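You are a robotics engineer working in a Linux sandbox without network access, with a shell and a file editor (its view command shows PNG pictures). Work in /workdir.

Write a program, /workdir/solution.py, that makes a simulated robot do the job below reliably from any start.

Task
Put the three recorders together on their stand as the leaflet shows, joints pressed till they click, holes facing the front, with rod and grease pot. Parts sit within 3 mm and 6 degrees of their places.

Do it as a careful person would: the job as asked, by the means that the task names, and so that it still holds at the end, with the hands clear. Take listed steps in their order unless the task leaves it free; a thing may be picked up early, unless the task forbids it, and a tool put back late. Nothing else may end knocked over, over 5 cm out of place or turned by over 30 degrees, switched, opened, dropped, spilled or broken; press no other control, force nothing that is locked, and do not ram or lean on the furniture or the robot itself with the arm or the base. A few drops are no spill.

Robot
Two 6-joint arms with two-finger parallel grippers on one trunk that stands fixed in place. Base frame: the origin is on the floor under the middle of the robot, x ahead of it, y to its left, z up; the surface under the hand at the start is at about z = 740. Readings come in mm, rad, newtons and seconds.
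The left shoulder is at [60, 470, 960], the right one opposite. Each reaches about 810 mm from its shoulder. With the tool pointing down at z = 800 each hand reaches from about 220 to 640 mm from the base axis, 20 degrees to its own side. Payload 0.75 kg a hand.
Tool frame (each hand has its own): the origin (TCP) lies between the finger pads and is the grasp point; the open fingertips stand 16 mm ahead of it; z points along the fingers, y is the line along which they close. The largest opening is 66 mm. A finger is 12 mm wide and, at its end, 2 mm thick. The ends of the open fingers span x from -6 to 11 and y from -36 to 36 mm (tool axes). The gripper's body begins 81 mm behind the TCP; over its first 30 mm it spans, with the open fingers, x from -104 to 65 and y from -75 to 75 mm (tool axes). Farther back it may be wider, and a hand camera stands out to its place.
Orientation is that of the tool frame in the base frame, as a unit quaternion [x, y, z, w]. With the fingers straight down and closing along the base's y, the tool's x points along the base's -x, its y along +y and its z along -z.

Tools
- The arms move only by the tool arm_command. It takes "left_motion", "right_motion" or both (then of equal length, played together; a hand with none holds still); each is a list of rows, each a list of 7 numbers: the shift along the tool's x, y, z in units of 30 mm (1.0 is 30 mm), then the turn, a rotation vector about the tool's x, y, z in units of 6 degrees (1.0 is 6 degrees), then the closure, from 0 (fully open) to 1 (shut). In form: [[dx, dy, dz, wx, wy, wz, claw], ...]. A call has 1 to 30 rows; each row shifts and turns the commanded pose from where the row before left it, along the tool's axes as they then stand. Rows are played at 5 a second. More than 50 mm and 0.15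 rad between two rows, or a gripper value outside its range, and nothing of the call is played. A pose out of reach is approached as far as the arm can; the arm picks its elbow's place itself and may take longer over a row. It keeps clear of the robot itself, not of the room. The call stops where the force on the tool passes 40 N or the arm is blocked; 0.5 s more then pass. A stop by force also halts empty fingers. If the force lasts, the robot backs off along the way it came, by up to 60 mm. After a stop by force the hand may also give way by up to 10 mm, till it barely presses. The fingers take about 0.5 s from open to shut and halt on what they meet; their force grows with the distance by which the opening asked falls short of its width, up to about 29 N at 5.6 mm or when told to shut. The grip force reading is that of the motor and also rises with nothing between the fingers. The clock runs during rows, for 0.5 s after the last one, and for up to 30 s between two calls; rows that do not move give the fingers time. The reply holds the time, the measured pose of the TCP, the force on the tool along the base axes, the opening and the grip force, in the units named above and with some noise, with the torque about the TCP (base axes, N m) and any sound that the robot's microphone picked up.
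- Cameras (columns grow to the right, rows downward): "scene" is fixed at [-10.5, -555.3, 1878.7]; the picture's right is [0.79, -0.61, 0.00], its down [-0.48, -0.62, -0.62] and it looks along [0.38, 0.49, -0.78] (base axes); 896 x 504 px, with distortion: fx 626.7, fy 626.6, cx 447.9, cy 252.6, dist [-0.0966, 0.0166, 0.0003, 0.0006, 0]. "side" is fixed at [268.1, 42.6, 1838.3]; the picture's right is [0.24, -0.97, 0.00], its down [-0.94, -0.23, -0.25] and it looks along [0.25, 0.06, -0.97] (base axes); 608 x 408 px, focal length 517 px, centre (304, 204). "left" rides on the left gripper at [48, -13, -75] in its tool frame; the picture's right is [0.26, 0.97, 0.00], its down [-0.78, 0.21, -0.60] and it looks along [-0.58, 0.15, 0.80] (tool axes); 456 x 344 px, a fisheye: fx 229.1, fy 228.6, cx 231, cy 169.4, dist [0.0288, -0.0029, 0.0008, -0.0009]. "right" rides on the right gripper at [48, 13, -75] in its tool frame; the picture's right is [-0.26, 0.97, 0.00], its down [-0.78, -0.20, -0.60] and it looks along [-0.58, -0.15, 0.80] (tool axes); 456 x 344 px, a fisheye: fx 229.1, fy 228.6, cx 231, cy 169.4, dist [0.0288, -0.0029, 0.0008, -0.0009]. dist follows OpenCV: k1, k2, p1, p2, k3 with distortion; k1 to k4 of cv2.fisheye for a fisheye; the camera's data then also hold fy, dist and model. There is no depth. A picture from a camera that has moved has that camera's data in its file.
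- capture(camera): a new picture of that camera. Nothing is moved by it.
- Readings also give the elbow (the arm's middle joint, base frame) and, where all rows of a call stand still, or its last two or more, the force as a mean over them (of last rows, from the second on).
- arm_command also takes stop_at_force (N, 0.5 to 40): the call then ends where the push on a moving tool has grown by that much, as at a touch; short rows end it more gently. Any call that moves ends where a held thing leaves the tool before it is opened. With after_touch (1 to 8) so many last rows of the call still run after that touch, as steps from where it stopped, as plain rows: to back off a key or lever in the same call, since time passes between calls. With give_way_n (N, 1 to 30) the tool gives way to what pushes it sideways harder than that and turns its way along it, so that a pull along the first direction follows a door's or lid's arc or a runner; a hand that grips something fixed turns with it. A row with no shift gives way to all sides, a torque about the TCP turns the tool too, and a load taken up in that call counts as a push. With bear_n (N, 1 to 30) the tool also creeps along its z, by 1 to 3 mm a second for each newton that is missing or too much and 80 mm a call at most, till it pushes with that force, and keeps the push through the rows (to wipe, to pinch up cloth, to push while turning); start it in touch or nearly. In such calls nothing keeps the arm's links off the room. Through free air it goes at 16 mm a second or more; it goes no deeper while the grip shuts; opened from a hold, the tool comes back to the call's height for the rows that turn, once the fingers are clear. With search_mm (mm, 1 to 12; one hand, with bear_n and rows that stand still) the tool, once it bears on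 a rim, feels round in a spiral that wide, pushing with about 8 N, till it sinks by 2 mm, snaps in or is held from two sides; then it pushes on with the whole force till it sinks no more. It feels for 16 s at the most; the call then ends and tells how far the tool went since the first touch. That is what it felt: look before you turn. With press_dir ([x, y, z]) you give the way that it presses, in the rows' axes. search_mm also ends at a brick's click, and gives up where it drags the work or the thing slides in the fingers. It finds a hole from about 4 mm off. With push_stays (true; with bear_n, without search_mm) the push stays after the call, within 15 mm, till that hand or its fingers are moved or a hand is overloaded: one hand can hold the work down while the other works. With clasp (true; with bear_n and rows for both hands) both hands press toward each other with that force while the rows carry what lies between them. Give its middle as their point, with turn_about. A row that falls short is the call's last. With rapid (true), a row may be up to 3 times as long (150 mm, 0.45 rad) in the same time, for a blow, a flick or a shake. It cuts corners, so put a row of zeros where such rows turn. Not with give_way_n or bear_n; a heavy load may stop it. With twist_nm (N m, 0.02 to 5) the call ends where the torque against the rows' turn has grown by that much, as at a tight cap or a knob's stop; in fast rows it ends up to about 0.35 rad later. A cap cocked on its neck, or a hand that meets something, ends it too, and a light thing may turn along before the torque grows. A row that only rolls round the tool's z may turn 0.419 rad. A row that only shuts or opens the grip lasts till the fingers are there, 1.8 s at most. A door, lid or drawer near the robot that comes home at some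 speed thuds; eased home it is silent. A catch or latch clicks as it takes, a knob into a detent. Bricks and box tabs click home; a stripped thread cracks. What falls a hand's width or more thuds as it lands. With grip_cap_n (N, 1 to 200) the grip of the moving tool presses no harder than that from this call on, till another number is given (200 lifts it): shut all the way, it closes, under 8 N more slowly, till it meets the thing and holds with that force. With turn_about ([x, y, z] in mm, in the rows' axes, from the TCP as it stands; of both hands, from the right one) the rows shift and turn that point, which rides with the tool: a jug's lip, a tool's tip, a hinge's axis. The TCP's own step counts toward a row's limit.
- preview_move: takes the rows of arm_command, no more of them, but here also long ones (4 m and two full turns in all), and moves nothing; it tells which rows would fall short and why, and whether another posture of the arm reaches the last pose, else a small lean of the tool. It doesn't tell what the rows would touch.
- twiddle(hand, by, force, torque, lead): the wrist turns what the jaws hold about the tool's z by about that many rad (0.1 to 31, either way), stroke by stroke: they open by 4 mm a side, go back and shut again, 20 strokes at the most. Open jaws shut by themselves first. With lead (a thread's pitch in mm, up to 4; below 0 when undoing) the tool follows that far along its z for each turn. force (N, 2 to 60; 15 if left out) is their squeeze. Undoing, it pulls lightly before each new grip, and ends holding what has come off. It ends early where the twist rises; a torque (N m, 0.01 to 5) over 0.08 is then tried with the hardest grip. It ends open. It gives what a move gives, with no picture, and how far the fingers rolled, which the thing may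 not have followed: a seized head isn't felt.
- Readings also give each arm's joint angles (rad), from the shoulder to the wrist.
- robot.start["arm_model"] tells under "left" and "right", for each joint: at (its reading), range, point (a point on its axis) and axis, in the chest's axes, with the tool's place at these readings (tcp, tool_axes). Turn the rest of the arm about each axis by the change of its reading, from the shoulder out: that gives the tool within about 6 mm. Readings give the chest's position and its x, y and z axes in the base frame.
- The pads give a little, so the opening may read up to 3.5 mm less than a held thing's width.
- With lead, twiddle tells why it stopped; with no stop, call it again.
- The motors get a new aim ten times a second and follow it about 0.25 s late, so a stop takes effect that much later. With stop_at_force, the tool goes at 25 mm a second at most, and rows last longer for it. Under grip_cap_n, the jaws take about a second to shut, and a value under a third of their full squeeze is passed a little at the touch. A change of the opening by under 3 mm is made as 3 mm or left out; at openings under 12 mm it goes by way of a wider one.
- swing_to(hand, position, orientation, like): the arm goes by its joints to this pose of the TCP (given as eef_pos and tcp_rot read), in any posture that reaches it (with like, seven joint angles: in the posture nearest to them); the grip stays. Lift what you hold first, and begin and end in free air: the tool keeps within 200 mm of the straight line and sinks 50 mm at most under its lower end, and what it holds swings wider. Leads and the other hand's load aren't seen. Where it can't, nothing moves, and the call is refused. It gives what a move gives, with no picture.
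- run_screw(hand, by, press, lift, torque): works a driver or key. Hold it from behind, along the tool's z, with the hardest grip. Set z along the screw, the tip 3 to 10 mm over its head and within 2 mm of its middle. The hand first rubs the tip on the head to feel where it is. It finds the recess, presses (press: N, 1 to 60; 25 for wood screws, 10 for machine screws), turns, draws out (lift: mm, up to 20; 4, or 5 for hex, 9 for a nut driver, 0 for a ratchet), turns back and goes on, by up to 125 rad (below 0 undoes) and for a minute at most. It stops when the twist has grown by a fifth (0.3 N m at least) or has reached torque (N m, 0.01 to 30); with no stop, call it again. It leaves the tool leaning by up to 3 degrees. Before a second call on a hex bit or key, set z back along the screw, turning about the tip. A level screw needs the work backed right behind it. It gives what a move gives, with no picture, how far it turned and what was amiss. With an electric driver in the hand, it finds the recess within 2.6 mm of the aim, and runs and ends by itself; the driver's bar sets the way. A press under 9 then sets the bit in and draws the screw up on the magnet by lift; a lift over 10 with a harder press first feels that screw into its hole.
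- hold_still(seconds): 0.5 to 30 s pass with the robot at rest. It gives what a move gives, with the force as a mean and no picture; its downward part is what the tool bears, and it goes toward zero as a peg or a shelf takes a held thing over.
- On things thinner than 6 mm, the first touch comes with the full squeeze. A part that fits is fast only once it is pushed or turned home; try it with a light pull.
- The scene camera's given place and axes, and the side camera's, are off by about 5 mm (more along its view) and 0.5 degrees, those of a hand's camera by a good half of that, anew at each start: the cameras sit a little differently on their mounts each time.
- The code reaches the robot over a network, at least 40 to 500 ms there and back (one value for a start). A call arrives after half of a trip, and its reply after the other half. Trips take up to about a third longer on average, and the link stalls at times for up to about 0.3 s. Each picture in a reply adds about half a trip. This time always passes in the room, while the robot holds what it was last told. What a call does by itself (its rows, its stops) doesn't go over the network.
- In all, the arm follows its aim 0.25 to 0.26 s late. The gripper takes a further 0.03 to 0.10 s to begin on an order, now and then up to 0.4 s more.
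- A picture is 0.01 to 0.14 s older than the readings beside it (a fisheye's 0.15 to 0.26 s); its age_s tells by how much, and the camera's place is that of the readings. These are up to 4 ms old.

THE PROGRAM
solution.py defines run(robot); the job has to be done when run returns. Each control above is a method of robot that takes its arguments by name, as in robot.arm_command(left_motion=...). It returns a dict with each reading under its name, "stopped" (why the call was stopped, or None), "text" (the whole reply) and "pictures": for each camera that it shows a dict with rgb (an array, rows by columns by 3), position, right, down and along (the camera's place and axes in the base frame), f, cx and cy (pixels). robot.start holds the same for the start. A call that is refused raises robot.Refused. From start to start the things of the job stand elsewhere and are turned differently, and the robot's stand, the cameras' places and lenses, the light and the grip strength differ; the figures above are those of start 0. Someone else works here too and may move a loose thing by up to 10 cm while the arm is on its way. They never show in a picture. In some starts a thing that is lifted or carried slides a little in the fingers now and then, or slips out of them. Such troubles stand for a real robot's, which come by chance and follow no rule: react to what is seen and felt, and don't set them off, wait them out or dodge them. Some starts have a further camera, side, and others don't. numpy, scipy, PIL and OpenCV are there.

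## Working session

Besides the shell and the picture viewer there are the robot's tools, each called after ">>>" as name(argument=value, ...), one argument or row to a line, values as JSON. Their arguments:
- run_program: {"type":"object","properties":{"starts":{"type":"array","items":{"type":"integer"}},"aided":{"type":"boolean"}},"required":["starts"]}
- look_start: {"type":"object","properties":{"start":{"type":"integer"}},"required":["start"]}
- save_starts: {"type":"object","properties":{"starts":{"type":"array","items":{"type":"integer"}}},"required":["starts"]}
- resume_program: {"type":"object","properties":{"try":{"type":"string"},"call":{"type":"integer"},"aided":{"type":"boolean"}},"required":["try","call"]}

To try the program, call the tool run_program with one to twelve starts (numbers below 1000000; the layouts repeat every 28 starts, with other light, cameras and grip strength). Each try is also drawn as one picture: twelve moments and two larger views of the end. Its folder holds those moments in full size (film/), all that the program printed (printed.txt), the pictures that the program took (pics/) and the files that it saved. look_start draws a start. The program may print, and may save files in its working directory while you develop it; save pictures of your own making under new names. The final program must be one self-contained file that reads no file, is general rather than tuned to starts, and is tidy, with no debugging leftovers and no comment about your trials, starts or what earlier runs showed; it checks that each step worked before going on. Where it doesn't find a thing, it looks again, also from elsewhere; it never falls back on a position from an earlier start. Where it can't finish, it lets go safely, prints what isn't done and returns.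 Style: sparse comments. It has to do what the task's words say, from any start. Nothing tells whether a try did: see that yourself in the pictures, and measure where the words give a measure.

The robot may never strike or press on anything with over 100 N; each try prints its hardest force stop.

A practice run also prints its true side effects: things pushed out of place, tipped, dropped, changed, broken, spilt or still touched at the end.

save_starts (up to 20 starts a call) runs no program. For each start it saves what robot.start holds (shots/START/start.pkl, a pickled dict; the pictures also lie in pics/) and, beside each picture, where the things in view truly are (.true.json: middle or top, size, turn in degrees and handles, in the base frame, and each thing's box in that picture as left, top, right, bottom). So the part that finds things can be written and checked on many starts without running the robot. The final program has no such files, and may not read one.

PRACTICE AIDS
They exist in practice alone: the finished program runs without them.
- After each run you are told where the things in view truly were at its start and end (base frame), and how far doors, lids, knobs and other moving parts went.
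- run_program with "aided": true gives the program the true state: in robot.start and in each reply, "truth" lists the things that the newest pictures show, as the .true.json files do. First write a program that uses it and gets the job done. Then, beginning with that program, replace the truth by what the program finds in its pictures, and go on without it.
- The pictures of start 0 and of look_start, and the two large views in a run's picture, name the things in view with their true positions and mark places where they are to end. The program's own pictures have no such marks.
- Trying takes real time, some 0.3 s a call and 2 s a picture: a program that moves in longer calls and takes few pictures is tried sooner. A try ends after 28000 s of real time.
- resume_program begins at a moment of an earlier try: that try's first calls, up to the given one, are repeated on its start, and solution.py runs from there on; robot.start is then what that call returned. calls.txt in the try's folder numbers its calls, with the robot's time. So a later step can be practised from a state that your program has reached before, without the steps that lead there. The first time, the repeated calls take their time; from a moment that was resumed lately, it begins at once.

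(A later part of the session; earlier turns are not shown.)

```bash
cd /workdir; ls -la . src; wc -l src/*.py; cat solution.py
```

```text
.:
total 469172
drwxr-xr-x 10 agent agent      4096 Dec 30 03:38 .
drwxr-xr-x 22 root  root       4096 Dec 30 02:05 ..
drwxr-xr-x  2 agent agent      4096 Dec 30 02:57 __pycache__
-rw-r--r--  1 agent agent      2646 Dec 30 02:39 armfit.py
-rw-r--r--  1 agent agent 160104839 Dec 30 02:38 ba.pkl
-rw-r--r--  1 agent agent      6803 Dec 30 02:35 ba.py
-rw-r--r--  1 agent agent 160104765 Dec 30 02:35 ba1.pkl
-rw-r--r--  1 agent agent 160104765 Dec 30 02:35 ba2.pkl
-rw-r--r--  1 agent agent      1140 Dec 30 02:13 dump.py
-rw-r--r--  1 agent agent       675 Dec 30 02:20 mont.py
-rw-r--r--  1 agent agent       356 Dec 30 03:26 mv.py
-rw-r--r--  1 agent agent      4022 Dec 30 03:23 o1.txt
-rw-r--r--  1 agent agent      3678 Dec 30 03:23 o2.txt
-rw-r--r--  1 agent agent      2163 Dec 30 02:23 off.py
drwxr-xr-x  3 agent agent      4096 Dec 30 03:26 old
drwxr-xr-x  2 agent agent      4096 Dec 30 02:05 pics
-rw-r--r--  1 agent agent      2530 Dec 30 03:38 prof.py
-rw-r--r--  1 agent agent      1377 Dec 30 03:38 rolls.py
drwxr-xr-x 21 agent agent      4096 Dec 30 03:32 runs
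-rw-r--r--  1 agent agent      5622 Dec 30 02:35 shapes.py
drwxr-xr-x 30 agent agent      4096 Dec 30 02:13 shots
-rw-r--r--  1 agent agent       999 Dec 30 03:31 solution.py
drwxr-xr-x  3 agent agent      4096 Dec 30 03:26 src
drwxr-xr-x  3 agent agent      4096 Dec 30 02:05 start0
-rw-r--r--  1 agent agent       563 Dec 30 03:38 t.py
-rw-r--r--  1 agent agent      1075 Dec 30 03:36 unw.py
drwxr-xr-x  2 agent agent      4096 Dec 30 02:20 v

src:
total 132
drwxr-xr-x  3 agent agent  4096 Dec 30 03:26 .
drwxr-xr-x 10 agent agent  4096 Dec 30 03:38 ..
drwxr-xr-x  2 agent agent  4096 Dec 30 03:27 __pycache__
-rw-r--r--  1 agent agent  4256 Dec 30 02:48 a_geom.py
-rw-r--r--  1 agent agent  3839 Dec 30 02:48 b_kin.py
-rw-r--r--  1 agent agent 13391 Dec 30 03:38 c_solid.py
-rw-r--r--  1 agent agent  6675 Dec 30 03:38 d_parts.py
-rw-r--r--  1 agent agent  5250 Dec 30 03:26 dev.py
-rw-r--r--  1 agent agent 11121 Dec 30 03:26 e_world.py
-rw-r--r--  1 agent agent 10438 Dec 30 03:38 f_find.py
-rw-r--r--  1 agent agent  5567 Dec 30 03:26 g_room.py
-rw-r--r--  1 agent agent  6669 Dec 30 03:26 h_motion.py
-rw-r--r--  1 agent agent  6870 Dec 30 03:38 i_plan.py
-rw-r--r--  1 agent agent  8939 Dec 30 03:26 j_watch.py
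-rw-r--r--  1 agent agent 15074 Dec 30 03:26 k_job.py
  148 src/a_geom.py
   75 src/b_kin.py
  264 src/c_solid.py
  133 src/d_parts.py
   86 src/dev.py
  248 src/e_world.py
  171 src/f_find.py
  116 src/g_room.py
  147 src/h_motion.py
  127 src/i_plan.py
  177 src/j_watch.py
  303 src/k_job.py
 1995 total
import sys; sys.path.insert(0,'/workdir/src')
from dev import *
def run(robot):
    J=DevJob(robot); W=J.world; th=J.things
    try:
        J.survey()
        for name in ORDER[:3]:
            t=th[name]; yaw=J.robot.truth[name].get('yaw')*DEG
            t.local=t.local@turn(2,yaw-yaw_of(t.pose))
            arm=J.nearer_arm(t.middle); J.grip(arm,66)
            spot=apply(t.pose,(0,-0.6*t.radius,0.6*t.length))
            for da,d in ((0,(75,100)),(30,(75,100)),(-30,(90,120)),(0,(120,150))):
                a=yaw-np.pi/2+da*DEG
                cost,q,C=viewpoints(W,arm,spot,d,(0,50),10,J.rng,3000,(a-0.15,a+0.15))
                if not len(q): print('none',name,da); continue
                k=np.argmin(0.2*cost-10*C[:,2,2])
                try: J.go(arm,q[k])
                except Trouble as e: print(e); continue
                print(name,da,np.degrees(np.arcsin(-C[k,2,2]))); J.look(arm.name)
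    except Exception: traceback.print_exc(file=sys.stdout)
    finally: J.robot.save()
```

```bash
cd /workdir/src; cat a_geom.py b_kin.py c_solid.py d_parts.py
```

```text
import cv2
import numpy as np
from scipy.spatial.transform import Rotation

EX, EY, EZ = np.eye(3)
DEG = np.pi / 180
HANDS = ("left", "right")


# ---------------------------------------------------------------- geometry

def unit(v):
    v = np.asarray(v, float)
    return v / np.maximum(np.linalg.norm(v, axis=-1, keepdims=True), 1e-12)


def wrap(a):
    return (a + np.pi) % (2 * np.pi) - np.pi


def rot(v):
    return cv2.Rodrigues(np.asarray(v, float))[0]


def rotvec(R):
    return Rotation.from_matrix(R).as_rotvec()


def spin(axis, angle):
    """Rotations about base axis 0, 1 or 2 for an array of angles."""
    i, j = (axis + 1) % 3, (axis + 2) % 3
    R = np.zeros(np.shape(angle) + (3, 3))
    R[..., axis, axis] = 1
    R[..., i, i] = R[..., j, j] = np.cos(angle)
    R[..., j, i] = np.sin(angle)
    R[..., i, j] = -R[..., j, i]
    return R


def pose(R=np.eye(3), p=(0, 0, 0)):
    T = np.zeros(np.broadcast_shapes(np.shape(R)[:-2], np.shape(p)[:-1]) + (4, 4))
    T[..., :3, :3], T[..., :3, 3], T[..., 3, 3] = R, p, 1
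    return T


def inv(T):
    R = np.swapaxes(T[..., :3, :3], -1, -2)
    return pose(R, -(R @ T[..., :3, 3:])[..., 0])


def apply(T, points):
    points = np.asarray(points, float)
    return points @ np.swapaxes(T[..., :3, :3], -1, -2) + (T[..., None, :3, 3] if points.ndim > 1 else T[..., :3, 3])


def adjoint(T):
    """Takes a small motion (shift, turn) from the axes of T to those of its parent."""
    R = T[:3, :3]
    return np.block([[R, np.cross(T[:3, 3], R.T).T], [0 * R, R]])


def shift(x=0.0, y=0.0, z=0.0):
    return pose(p=(x, y, z))


def turn(axis, angle):
    return pose(spin(axis, angle))


def flat(x, y, z, yaw):
    return pose(spin(2, yaw), np.stack(np.broadcast_arrays(x, y, z), -1))


def yaw_of(T):
    return np.arctan2(T[1, 0] - T[0, 1], T[0, 0] + T[1, 1])


def moved(T, by):
    return pose(T[..., :3, :3], T[..., :3, 3] + by)


def twist(v):
    return pose(rot(v[3:]), v[:3])


def gap_between(A, B):
    """Shift and turn, in the axes of A, that take A to B."""
    D = inv(A) @ B
    return np.r_[D[:3, 3], rotvec(D[:3, :3])]


def tool_pose(p, z, x):
    z = unit(z)
    x = unit(np.asarray(x, float) - z * np.dot(x, z))
    return pose(np.c_[x, np.cross(z, x), z], p)


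def heading(a):
    return np.stack([np.cos(a), np.sin(a), 0 * a], -1)


class Lens:
    """Projection between camera axes (right, down, along) and pixels."""

    def __init__(self, picture):
        self.f = np.array([picture["f"], picture.get("fy", picture["f"])], float)
        self.c = np.array([picture["cx"], picture["cy"]], float)
        self.fisheye = picture.get("model") == "fisheye"
        self.dist = np.zeros(5)
        given = picture.get("dist")
        if given is not None:
            self.dist[:len(given)] = given
        self.size = np.array(picture["rgb"].shape[1::-1])

    def project(self, P):
        x, y, z = P[..., 0], P[..., 1], P[..., 2]
        k = self.dist
        if self.fisheye:
            r = np.maximum(np.hypot(x, y), 1e-9)
            t = np.arctan2(r, z)
            t2 = np.minimum(t * t, 2.0)
            s = t * (1 + t2 * (k[0] + t2 * (k[1] + t2 * (k[2] + t2 * k[3])))) / r
            u, v = x * s, y * s
        else:
            z = np.maximum(z, 1.0)
            x, y = x / z, y / z
            r2 = np.minimum(x * x + y * y, 2.5)
            s = 1 + r2 * (k[0] + r2 * (k[1] + r2 * k[4]))
            u = x * s + 2 * k[2] * x * y + k[3] * (r2 + 2 * x * x)
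            v = y * s + k[2] * (r2 + 2 * y * y) + 2 * k[3] * x * y
        return np.stack([u, v], -1) * self.f + self.c

    def rays(self, pixels):
        pixels = np.asarray(pixels, float)
        m = (pixels - self.c) / self.f
        for _ in range(8):
            if self.fisheye:
                t = np.maximum(np.linalg.norm(m, axis=-1, keepdims=True), 1e-9)
                d = np.concatenate([m / t * np.sin(t), np.cos(t)], -1)
            else:
                d = np.concatenate([m, np.ones(m.shape[:-1] + (1,))], -1)
            m = m + (pixels - self.project(d * 100)) / self.f
        return unit(d)


def picture_pose(picture):
    axes = np.c_[picture["right"], picture["down"], picture["along"]]
    return pose(Rotation.from_matrix(axes).as_matrix(), picture["position"])
from a_geom import *

# ---------------------------------------------------------------- kinematics

JOINTS = [0, 1, 3, 4, 5, 6]


class Chain:
    """Forward and inverse kinematics of one arm for arrays of postures, with its calibration."""

    def __init__(self, start, hand):
        model = start["arm_model"][hand]
        chest = pose(np.array(start["chest axes"], float).T, start["chest position"])
        points = apply(chest, np.array(model["point"])[JOINTS])
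        self.sign = np.array([-1, 1, 1, -1, 1, -1.0]) if hand == "left" else np.ones(6)
        self.limits = np.array(model["range"])[JOINTS]
        self.base = pose(p=points[1])
        self.offset = np.zeros(6)
        self.upper = np.linalg.norm(points[2] - points[1])
        self.fore = np.linalg.norm(points[4] - points[2])
        self.hand = np.linalg.norm(apply(chest, model["tcp"]) - points[4])
        d = points[2] - points[1]
        self.bend = np.arctan2(np.hypot(d[0], d[1]), d[2]) - model["at"][1]

    def links(self, q):
        """Poses of the upper arm, the forearm, the wrist and the tool, each with z along it."""
        a = np.moveaxis((q + self.offset) * self.sign, -1, 0)
        upper = self.base @ pose(spin(2, a[0]) @ spin(1, a[1] + self.bend))
        fore = upper @ pose(spin(1, a[2] - self.bend), EZ * self.upper)
        wrist = fore @ pose(spin(2, a[3]), EZ * self.fore)
        return upper, fore, wrist, wrist @ pose(spin(1, a[4]) @ spin(2, a[5])) @ shift(z=self.hand)

    def forward(self, q):
        return self.links(q)[3]

    def axes(self, q):
        """A point on each joint's axis, and its direction."""
        upper, fore, wrist, tool = self.links(q)
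        points = [T[:3, 3] for T in (upper, upper, fore, wrist, wrist, wrist)]
        along = [self.base[:3, 2], upper[:3, 1], fore[:3, 1], fore[:3, 2], wrist[:3, 1], tool[:3, 2]]
        return np.array(points), np.array(along) * self.sign[:, None]

    def jacobian(self, q, about):
        points, along = self.axes(q)
        return np.r_[np.cross(along, about - points).T, along.T]

    def weight(self, q):
        """Torque of the arm's own weight about each joint, in N m."""
        upper, fore, wrist, tool = self.links(q)
        masses = ((0.8, upper, (0, 0, 150), 2), (0.55, fore, (0, 0, 165), 4), (0.9, tool, (-12, 0, -115), 6))
        return sum(-0.00981 * mass * self.jacobian(q, apply(T, at))[2] * (np.arange(6) < n) for mass, T, at, n in masses)

    def inverse(self, T):
        """The two postures (elbow up, wrist bent either way) for each pose; nan where it is out of reach."""
        T = inv(self.base) @ T
        w = T[..., :3, 3] - T[..., :3, 2] * self.hand
        d = np.linalg.norm(w, axis=-1)
        d = np.where((d > 100) & (d < self.upper + self.fore - 0.01), d, np.nan)
        line = np.arctan2(np.hypot(w[..., 0], w[..., 1]), w[..., 2])
        a0 = np.arctan2(w[..., 1], w[..., 0])
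        a1 = line - np.arccos((d * d + self.upper ** 2 - self.fore ** 2) / (2 * d * self.upper)) - self.bend
        a12 = line + np.arccos((d * d + self.fore ** 2 - self.upper ** 2) / (2 * d * self.fore))
        M = spin(1, -a12) @ spin(2, -a0) @ T[..., :3, :3]
        found = [np.stack([a0, a1, a12 - a1, np.arctan2(s * M[..., 1, 2], s * M[..., 0, 2]),
                           s * np.arccos(np.clip(M[..., 2, 2], -1, 1)),
                           np.arctan2(s * M[..., 2, 1], -s * M[..., 2, 0])], -1) for s in (1, -1)]
        return np.array(found) * self.sign - self.offset

    def slack(self, q):
        """How far a posture is from the nearest end of a joint's range."""
        return np.nan_to_num(np.minimum(q - self.limits[:, 0], self.limits[:, 1] - q).min(-1), nan=-1.0)

    def nearest(self, T, q):
        a, b = self.inverse(T)
        return np.where((np.abs(a - q).sum(-1) < np.abs(b - q).sum(-1))[..., None], a, b)
from b_kin import *
from scipy.spatial import ConvexHull

# ---------------------------------------------------------------- solids

COLOURS = {
    "other": (120, 115, 105), "table": (105, 115, 135), "stand": (102, 64, 55), "oak": (168, 120, 72),
    "peg": (150, 103, 62), "brass": (150, 112, 50), "cork": (180, 128, 78), "cream": (205, 195, 160),
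    "brown": (82, 58, 52), "black": (60, 56, 54), "felt": (76, 48, 48), "red": (185, 72, 62),
    "lid": (65, 95, 150), "pot": (150, 140, 120), "dark": (42, 35, 33), "paper": (205, 192, 165),
    "beak": (66, 60, 60), "robot": (66, 60, 60),
}
PAINT = {name: i for i, name in enumerate(COLOURS)}
TABLE_Z = 740.0
TABLE = ((250, 920), (-520, 740))


def slabs(normals, offsets, o, d):
    """Distance along the rays to a convex solid, inf where they miss."""
    slope = d @ normals.T
    t = -(normals @ o + offsets) / np.where(np.abs(slope) < 1e-9, 1e-9, slope)
    near = np.where(slope < 0, t, -np.inf).max(1)
    far = np.where(slope < 0, np.inf, t).min(1)
    return np.where((near <= far) & (far > 0), np.maximum(near, 0), np.inf)


class Hull:
    """A convex solid of one colour."""

    def __init__(self, corners, colour):
        self.corners = np.array(corners, float)
        self.paint = PAINT[colour]
        hull = ConvexHull(self.corners)
        planes = hull.equations
        self.planes = planes[np.unique(planes.round(4), axis=0, return_index=True)[1]]
        self.edges = [(*self.corners[np.delete(hull.simplices[i], k)], planes[i, :3], planes[j, :3])
                      for i in range(len(planes)) for k, j in enumerate(hull.neighbors[i])
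                      if j > i and planes[i, :3] @ planes[j, :3] < 0.9999]

    def hit(self, o, d):
        return slabs(self.planes[:, :3], self.planes[:, 3], o, d), np.full(len(d), self.paint)

    def distance(self, points):
        return (points @ self.planes[:, :3].T + self.planes[:, 3]).max(-1)

    def outline(self, eye, pitch):
        points, tangents = [np.zeros((0, 3))], [np.zeros((0, 3))]
        for a, b, n1, n2 in self.edges:
            if (n1 @ (eye - a) > 0) != (n2 @ (eye - a) > 0):
                n = int(np.linalg.norm(b - a) / (pitch * np.linalg.norm(eye - (a + b) / 2)) + 0.5)
                points.append(a + np.outer((np.arange(n) + 0.5) / max(n, 1), b - a))
                tangents.append(np.tile(unit(b - a), (n, 1)))
        return np.concatenate(points), np.concatenate(tangents)


def box(xs, ys, zs, colour):
    return Hull([(x, y, z) for x in xs for y in ys for z in zs], colour)


def board(a, b, h, bevel, colour):
    rings = [(bevel, 0), (0, bevel), (0, h - bevel), (bevel, h)]
    return Hull([(x * (a - d), y * (b - d), z) for d, z in rings for x in (-1, 1) for y in (-1, 1)], colour)


class Lathe:
    """A solid of revolution about z. Rows are (z, radius, colour up to the next row), from the bottom up the outside."""

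    def __init__(self, rows, at=(0, 0, 0)):
        self.at = np.array(at, float)
        self.z = np.array([row[0] for row in rows], float) + 1e-3 * np.arange(len(rows))
        self.r = np.array([row[1] for row in rows], float)
        self.paint = np.array([PAINT[row[2]] for row in rows[:-1]])
        self.dz, self.dr = np.diff(self.z), np.diff(self.r)
        self.slope = self.dr / self.dz
        self.low, self.high = np.minimum(self.z[:-1], self.z[1:]), np.maximum(self.z[:-1], self.z[1:])
        r = self.r.max()
        self.bounds = -np.array([r, r, self.z.max(), r, r, -self.z.min()])
        self.corners = self.at + [(x, y, z) for x in (-r, r) for y in (-r, r) for z in (self.z.min(), self.z.max())]

    def radius(self, z):
        first, last = np.argmin(self.z + 1e-2 * (self.r == 0) - 1e-3 * self.r), np.argmax(self.z) + 1
        return np.interp(z, self.z[first:last], self.r[first:last])

    def hit(self, o, d):
        o = o - self.at
        depth = slabs(np.r_[np.eye(3), -np.eye(3)], self.bounds, o, d)
        paint = np.zeros(len(d), int)
        near = np.flatnonzero(np.isfinite(depth))
        if len(near):
            d = d[near]
            r0 = self.r[:-1] + self.slope * (o[2] - self.z[:-1])
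            rise = d[:, 2:] * self.slope
            a = d[:, :1] ** 2 + d[:, 1:2] ** 2 - rise ** 2
            b = d[:, :2] @ o[:2, None] - rise * r0
            square = b * b - a * (o[:2] @ o[:2] - r0 ** 2)
            root = np.sqrt(np.maximum(square, 0))
            t = (-b - np.sign(self.dz) * root) / np.where(a == 0, 1e-12, a)
            z = o[2] + t * d[:, 2:]
            t = np.where((square > 0) & (t > 0) & (z >= self.low) & (z <= self.high), t, np.inf)
            depth[near], paint[near] = t.min(1), self.paint[t.argmin(1)]
        return depth, paint

    def distance(self, points):
        """Distance to the cylinder that encloses the solid."""
        p = points - self.at
        out = np.hypot(p[..., 0], p[..., 1]) + self.bounds[0]
        beyond = np.maximum(p[..., 2] + self.bounds[2], self.bounds[5] - p[..., 2])
        return np.hypot(np.maximum(out, 0), np.maximum(beyond, 0)) + np.minimum(np.maximum(out, beyond), 0)

    def outline(self, eye, pitch):
        eye = eye - self.at
        away, towards = max(np.hypot(eye[0], eye[1]), 1e-6), np.arctan2(eye[1], eye[0])
        step = pitch * np.hypot(away, eye[2] - self.z.mean())
        offset = -self.dr * (eye[2] - self.z[:-1]) - self.dz * self.r[:-1]
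        count = np.ceil(2 * np.pi * self.r[1:-1] / step).astype(int)
        i = np.repeat(np.arange(1, len(self.r) - 1), count)
        a = 2 * np.pi * (np.arange(len(i)) - np.repeat(np.cumsum(count) - count, count)) / count[i - 1]
        below, above = (self.dz[k] * away * np.cos(a) + offset[k] > 0 for k in (i - 1, i))
        keep = (below != above) | (below & (self.paint[i - 1] != self.paint[i]))
        i, a = i[keep], a[keep] + towards
        points = [np.c_[self.r[i] * np.cos(a), self.r[i] * np.sin(a), self.z[i]]]
        tangents = [np.c_[-np.sin(a), np.cos(a), 0 * a]]
        c = -offset / (self.dz * away)
        count = np.where((np.abs(c) < 1) & (self.dz > 0.3), np.hypot(self.dz, self.dr) / step + 0.7, 0).astype(int)
        i = np.repeat(np.arange(len(c)), count)
        u = (np.arange(len(i)) - np.repeat(np.cumsum(count) - count, count) + 0.5) / count[i]
        r, z = self.r[i] + u * self.dr[i], self.z[i] + u * self.dz[i]
        for side in (1, -1):
            a = towards + side * np.arccos(c[i])
            points.append(np.c_[r * np.cos(a), r * np.sin(a), z])
            tangents.append(unit(np.c_[self.dr[i] * np.cos(a), self.dr[i] * np.sin(a), self.dz[i]]))
        return np.concatenate(points) + self.at, np.concatenate(tangents)


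def cast(scene, eye, rays):
    """Depth, paint and index in scene of what each ray meets. scene lists (solids, pose)."""
    depth = np.where(rays[:, 2] < -0.02, (TABLE_Z - eye[2]) / np.minimum(rays[:, 2], -0.02), 1e5)
    x, y = (eye[:2] + depth[:, None] * rays[:, :2]).T
    on_table = (x > TABLE[0][0]) & (x < TABLE[0][1]) & (y > TABLE[1][0]) & (y < TABLE[1][1]) & (depth < 1e5)
    paint = np.where(on_table, PAINT["table"], PAINT["other"])
    owner = np.full(len(rays), -1)
    for k, (solids, T) in enumerate(scene):
        o, d = (eye - T[:3, 3]) @ T[:3, :3], rays @ T[:3, :3]
        for solid in solids:
            centre = solid.corners.mean(0)
            along = d @ (centre - o)
            reach = ((solid.corners - centre) ** 2).sum(1).max()
            near = np.flatnonzero((centre - o) @ (centre - o) - np.maximum(along, 0) ** 2 < reach)
            if len(near):
                t, colour = solid.hit(o, d[near])
                first = t < depth[near]
                near = near[first]
                depth[near], paint[near], owner[near] = t[first], colour[first], k
    return depth, paint, owner


# ---------------------------------------------------------------- pictures and edges

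GAMMA = 1.8
OPPONENT = np.array([[1 / 3, 1 / 3, 1 / 3], [1.3, 0, -1.3], [-1.3, 2.6, -1.3]], np.float32)
PALETTE = np.array(list(COLOURS.values()), np.float32)
ACROSS = np.arange(-3.5, 4)


def tones(rgb):
    """Brightness and two colour axes, in which shading matters little."""
    return np.log(np.asarray(rgb, np.float32) + 20) @ OPPONENT.T


def sample(image, pixels):
    pixels = np.asarray(pixels, np.float32)
    grid = pixels.reshape(len(pixels), -1, 2)
    found = cv2.remap(image, grid[..., 0], grid[..., 1], cv2.INTER_LINEAR, borderMode=cv2.BORDER_REPLICATE)
    return found.reshape(pixels.shape[:-1] + image.shape[2:])


class View:
    """One picture, prepared for fitting."""

    def __init__(self, camera, picture):
        self.camera = camera
        self.rgb = np.asarray(picture["rgb"], np.float32)
        self.lens = Lens(picture)
        self.read = picture_pose(picture)

    def project(self, C, points):
        return self.lens.project((points - C[:3, 3]) @ C[:3, :3])

    def rays(self, C, pixels):
        return self.lens.rays(pixels) @ C[:3, :3].T

    def inside(self, pixels, margin=5):
        ok = np.all((pixels > margin) & (pixels < self.lens.size - 1 - margin), -1)
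        if self.lens.fisheye:
            ok &= np.linalg.norm(pixels - self.lens.c, axis=-1) < 0.52 * self.lens.size[0] - margin
        return ok


class Edges:
    """Points on the visible outlines of a scene, each with the tones expected across it."""

    def __init__(self, view, C, scene, wanted, spacing=5.0):
        eye = C[:3, 3]
        parts = [(np.zeros((0, 3)), np.zeros((0, 3)), np.zeros(0, int))]
        for k in wanted:
            solids, T = scene[k]
            for solid in solids:
                p, t = solid.outline((eye - T[:3, 3]) @ T[:3, :3], spacing / view.lens.f[0])
                parts.append((apply(T, p), t @ T[:3, :3].T, np.full(len(p), k)))
        points, tangents, owner = (np.concatenate(c) for c in zip(*parts))
        pixels = view.project(C, points)
        keep = view.inside(pixels) & ((points - eye) @ C[:3, 2] > 10)
        points, tangents, owner, pixels = points[keep], tangents[keep], owner[keep], pixels[keep]
        along = unit(view.project(C, points + 0.1 * tangents) - pixels)
        normals = np.c_[-along[:, 1], along[:, 0]]
        ray = unit(points - eye)
        side = view.rays(C, pixels + normals) - ray
        rays = unit(ray[:, None] + np.r_[ACROSS, 0][:, None] * side[:, None]).reshape(-1, 3)
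        depth, paint, met = (a.reshape(-1, len(ACROSS) + 1) for a in cast(scene, eye, rays))
        far = np.linalg.norm(points - eye, axis=1)
        keep = (met[:, 3:5] == owner[:, None]).any(1) & (depth[:, -1] > far - 0.7)
        depth, paint, met = depth[:, :-1], paint[:, :-1], met[:, :-1]
        contrast = np.linalg.norm(tones(PALETTE[paint[:, 3]]) - tones(PALETTE[paint[:, 4]]), axis=1)
        keep &= (contrast > 0.2) & (paint < PAINT["beak"]).all(1)
        keep &= ((met == owner[:, None]) | (depth > far[:, None] * 0.9 - 5)).all(1)
        self.points, self.pixels, self.normals = points[keep], pixels[keep], normals[keep]
        self.owner, self.paint = owner[keep], paint[keep]
        self.outward = ((met[:, 3] == owner) * 1.0 - (met[:, 4] == owner))[keep]

    def __len__(self):
        return len(self.points)

    def expected(self, view):
        """Colours across each edge; where the background is not modelled they come from the picture."""
        beyond = sample(view.rgb, self.pixels[:, None] + 4.5 * np.sign(ACROSS)[:, None] * self.normals[:, None])
        return np.where((self.paint == PAINT["other"])[..., None], beyond, PALETTE[self.paint])

    def peaks(self, view, reach):
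        """Shifts of the edges found along the normals, and how like the expected edge each is."""
        colours = self.expected(view)
        light = colours ** GAMMA
        level = light[:, 2:6].mean(1, keepdims=True) + 20 ** GAMMA
        blur = np.exp(-(np.arange(-4, 5)[:, None] - np.arange(-3, 4)) ** 2 / 1.6 - np.arange(-3, 4) ** 2 / 12)
        along = self.normals[:, ::-1] * (1, -1)
        line = self.pixels[:, None] + np.arange(-reach - 5.5, reach + 6)[:, None] * self.normals[:, None]
        profile = sum(sample(view.rgb, line + k * along[:, None]) for k in (-1.2, 0, 1.2)) / 3

        def correlate(seen, wanted):
            windows = np.lib.stride_tricks.sliding_window_view(np.diff(seen, axis=1), 9, axis=1)
            template = blur @ np.diff(wanted, axis=1)
            return np.einsum("nsck,nkc->ns", windows, template), windows, np.sqrt((template ** 2).sum((1, 2)))[:, None]

        strength = correlate(profile ** GAMMA / level @ OPPONENT.T, light / level @ OPPONENT.T)[0]
        likeness, windows, size = correlate(tones(profile), tones(colours))
        energy = np.einsum("nsck,k->ns", windows ** 2, np.array([0.2, 0.5, 0.8, 1, 1, 1, 0.8, 0.5, 0.2]))
        likeness *= (size > 0.2) / np.maximum(size, 0.2) / np.sqrt(energy + (0.03 + 0.06 * size) ** 2)
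        a, b, c = strength[:, :-2], strength[:, 1:-1], strength[:, 2:]
        is_peak = (b > a) & (b >= c) & (b > 0)
        shifts = np.arange(-reach, reach + 1) + np.where(is_peak, 0.5 * (a - c) / np.minimum(a - 2 * b + c, -1e-9), 0)
        return shifts, np.where(is_peak, np.clip((likeness[:, 1:-1] - 0.45) / 0.35, 0, 1), 0)

    def motion(self, view, C):
        """Pixel motion of each point per unit of its own motion in the room (n x 2 x 3)."""
        return np.stack([(view.project(C, self.points + 0.05 * e) - self.pixels) / 0.05 for e in np.eye(3)], -1)
from c_solid import *

# ---------------------------------------------------------------- the things of the job

# Each recorder is the brown one scaled: (across, along).
SCALES = {"brown": (1.0, 1.0), "cream": (0.76, 0.689), "black": (0.635, 0.521)}
TRIM = {"brown": "cream", "cream": "brown", "black": "cream"}
STAND_TOP = 24.0
PEGS = {"brown": (-88.5, 6.7, 86.0), "cream": (-16.0, 4.7, 66.0), "black": (46.3, 3.8, 55.0)}
RING, SOCKET = (98.5, -24.0), (102.5, 28.2)
LOW_TENON, TOP_TENON = 16.8, 20.8


def foot_shape(colour):
    k, n = SCALES[colour]
    top, trim = 104.5 * n, TRIM[colour]
    rows = [(0, 8 * k, trim), (0, 21 * k, trim), (8.7 * k, 21 * k, trim), (8.7 * k, 19.8 * k, colour)]
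    profile = ((28, 13), (55, 11.8), (61, 13.2), (66.5, 12.3), (78, 16.9), (93, 17.8), (104.5, 15.4))
    rows += [(z * n, r * k, colour) for z, r in profile]
    return [Lathe(rows + [(top, 10.7 * k, "dark"), (top - LOW_TENON * k, 10.7 * k, "dark"), (top - LOW_TENON * k, 0, "dark")])]


def middle_shape(colour):
    k, n = SCALES[colour]
    a, b = LOW_TENON * k, LOW_TENON * k + 190 * n
    top = b + TOP_TENON * k
    return [Lathe([(0, 0, "dark"), (0, 7 * k, "cork"), (0, 9.5 * k, "cork"), (a, 9.5 * k, colour), (a, 12.4 * k, colour),
                   (b, 14.6 * k, colour), (b, 11.6 * k, "cork"), (top, 11.6 * k, "cork"), (top, 8 * k, "dark"), (top, 0, "dark")])]


def head_shape(colour):
    k, n = SCALES[colour]

    def band(z, below, above):
        a, b, trim = z * n - 2 * k, z * n + 2 * k, TRIM[colour]
        return [(a, below * k, trim), (a, 16.6 * k, trim), (b, 16.6 * k, trim), (b, above * k, colour)]

    def wood(*profile):
        return [(z * n, r * k, colour) for z, r in profile]

    socket = [(TOP_TENON * k, 0, "dark"), (TOP_TENON * k, 12.8 * k, "dark"), (0, 12.8 * k, colour)]
    return [Lathe(socket + wood((0, 16), (9.8, 19), (27.8, 18.1)) + band(44.3, 14.3, 15.1) + band(126.4, 15.7, 15.1)
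                  + wood((141.3, 18.1)) + [(z * n, r * k, "beak") for z, r in ((151, 16.4), (178, 9), (178, 0))])]


def marks(colour, kind):
    """What a joint shows on its front (its -y side): (height, half height, half angle of a window or None for a hole)."""
    k, n = SCALES[colour]
    if kind == "head":
        return [(100.5 * n, 12.4 * n, 26 * DEG)]
    if kind == "foot":
        return [(83.7 * n, 2.5 * k, None)]
    holes = ((0.265, 2.2), (0.407, 2.5), (0.586, 2.3), (0.733, 2.8), (0.874, 2.1))
    return [(LOW_TENON * k + 190 * n * s, r * k, None) for s, r in holes]


def rod_shape():
    return [Lathe([(0, 0, "oak"), (0, 2.6, "oak"), (171.6, 2.6, "red"), (171.6, 4.6, "red"), (174.6, 6.6, "red"),
                   (221.6, 6.6, "red"), (224.6, 4.6, "red"), (224.6, 0, "red")])]


def pot_shape():
    return [Lathe([(0, 0, "pot"), (0, 14.4, "pot"), (13.2, 14.4, "lid"), (13.2, 14.9, "lid"), (20.6, 14.9, "lid"), (20.6, 0, "lid")])]


def stand_shape():
    h = STAND_TOP
    pegs = [Lathe([(h, 0, "peg"), (h, r, "peg"), (top - 5, r, "peg"), (top, 0.57 * r, "peg"), (top, 0, "peg")], (x, 0, 0))
            for x, r, top in PEGS.values()]
    ring = Lathe([(h, 15.5, "brass"), (h, 20.2, "brass"), (30, 20.2, "brass"), (30, 15.5, "brass"), (h, 15.5, "brass")], (*RING, 0))
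    socket = Lathe([(h, 0, "brown"), (h, 8.2, "brown"), (61, 8.2, "brass"), (62, 8.2, "brass"), (62, 3.7, "dark"),
                    (h + 1, 3.7, "dark"), (h + 1, 0, "dark")], (*SOCKET, 0))
    return [board(125, 55, h, 4, "stand"), *pegs, ring, socket]


def leaflet_shape():
    sheet = Hull([(x, y, z) for x in (-210, 210) for y, z in ((-96, 1), (-93, 0), (54, 264), (57, 262))], "paper")
    return [sheet, box((-210, 210), (-94, 96), (0, 1.5), "paper")]


# What lies on the rests: its place across and along, the radius of its cradles and where they stand.
RESTS = {
    "long rest": ((106.5, 110), {"black middle": (-78.5, -3, 9, (-40, 36)), "brown middle": (-23.5, -3, 14, (-74, 71)),
                                 "cream middle": (31.5, -3, 11, (-52, 47)), "rod": (86, -3, 5, (-84, 88))}),
    "short rest": ((97.5, 65), {"brown head": (-67.5, 0, 16, (-30, 28)), "black head": (2.5, 0, 10, (-15, 15)),
                                "cream head": (67.5, 0, 12, (-19, 19))}),
}
CRADLE_Z = 31.8


def rest_shape(name):
    (a, b), things = RESTS[name]
    cradles = [box((x - r - 3.5, x + r + 3.5), (y - 4, y + 4), (8, CRADLE_Z - 0.5 * r), "felt")
               for x, _, r, ys in things.values() for y in ys]
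    return [board(a, b, 8.5, 2.5, "oak"), *cradles]


def shapes():
    found = {"stand": stand_shape(), "leaflet": leaflet_shape(), "pot": pot_shape(), "rod": rod_shape()}
    found.update({name: rest_shape(name) for name in RESTS})
    for colour in SCALES:
        found.update({colour + " foot": foot_shape(colour), colour + " middle": middle_shape(colour),
                      colour + " head": head_shape(colour)})
    return found


# ---------------------------------------------------------------- the robot's own shape

def finger_shape(side):
    blade = [(x, y, 16.5) for x in (-2.5, 11) for y in (-0.7, 3.5)]
    blade += [(-27, 6, -58), (-26, 30, -58), (21, 3.5, -38), (20, 25, -34), (20, 6, -84), (22, 31, -84), (-26, 6, -84), (-26, 31, -84)]
    bump = [(19.5 + 13 * np.cos(a), y, -50 + 13 * np.sin(a)) for a in np.arange(8) * np.pi / 4 for y in (3.5, 28)]
    return [Hull(np.array(corners) * (1, side, 1), "robot") for corners in (blade, bump)]


def tube(radius, start, end):
    return Lathe([(start, 0, "robot"), (start, radius, "robot"), (end, radius, "robot"), (end, 0, "robot")])


FINGERS = {side: finger_shape(side) for side in (1, -1)}
PALM = [box((-32, 32), (-76, 76), (-113, -80), "robot"), box((-32, 32), (-34, 34), (-225, -113), "robot"),
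        box((-116, -32), (-28, 28), (-155, -92), "robot"), box((32, 66), (-28, 28), (-108, -76), "robot")]
UPPER_ARM, FOREARM = [tube(65, -60, 330)], [tube(45, -40, 330)]
PLATFORM = [box((-400, 235), (-700, 700), (500, 840), "robot")]
TURRET = [tube(110, -150, 20)]

# Balls (x, y, z, radius) that fill a finger, from its tip back, and the rest of the hand.
FINGER_BALLS = np.array([(x, 1 + 16 * t, 15 - 73 * t, 1.2 + 9 * t) for t in (0, 0.1, 0.22, 0.38, 0.58, 0.82)
                         for x in (-18 * t, 9 + 8 * t)] + [(19.5, 16, -50, 14), (-12, 19, -70, 14), (10, 19, -70, 14)])
PALM_BALLS = np.array([(x, y, -97, 18) for x in (-12, 12) for y in range(-60, 61, 24)]
                      + [(50, -13, -84, 17), (50, 13, -84, 17), (-90, 0, -122, 29), (-55, 0, -125, 24),
                         (0, 0, -135, 36), (0, 0, -168, 36), (0, 0, -200, 42)], float)
FOREARM_BALLS = np.array([(0, 0, z, 38) for z in range(50, 300, 45)] + [(0, 0, 0, 55)], float)
```

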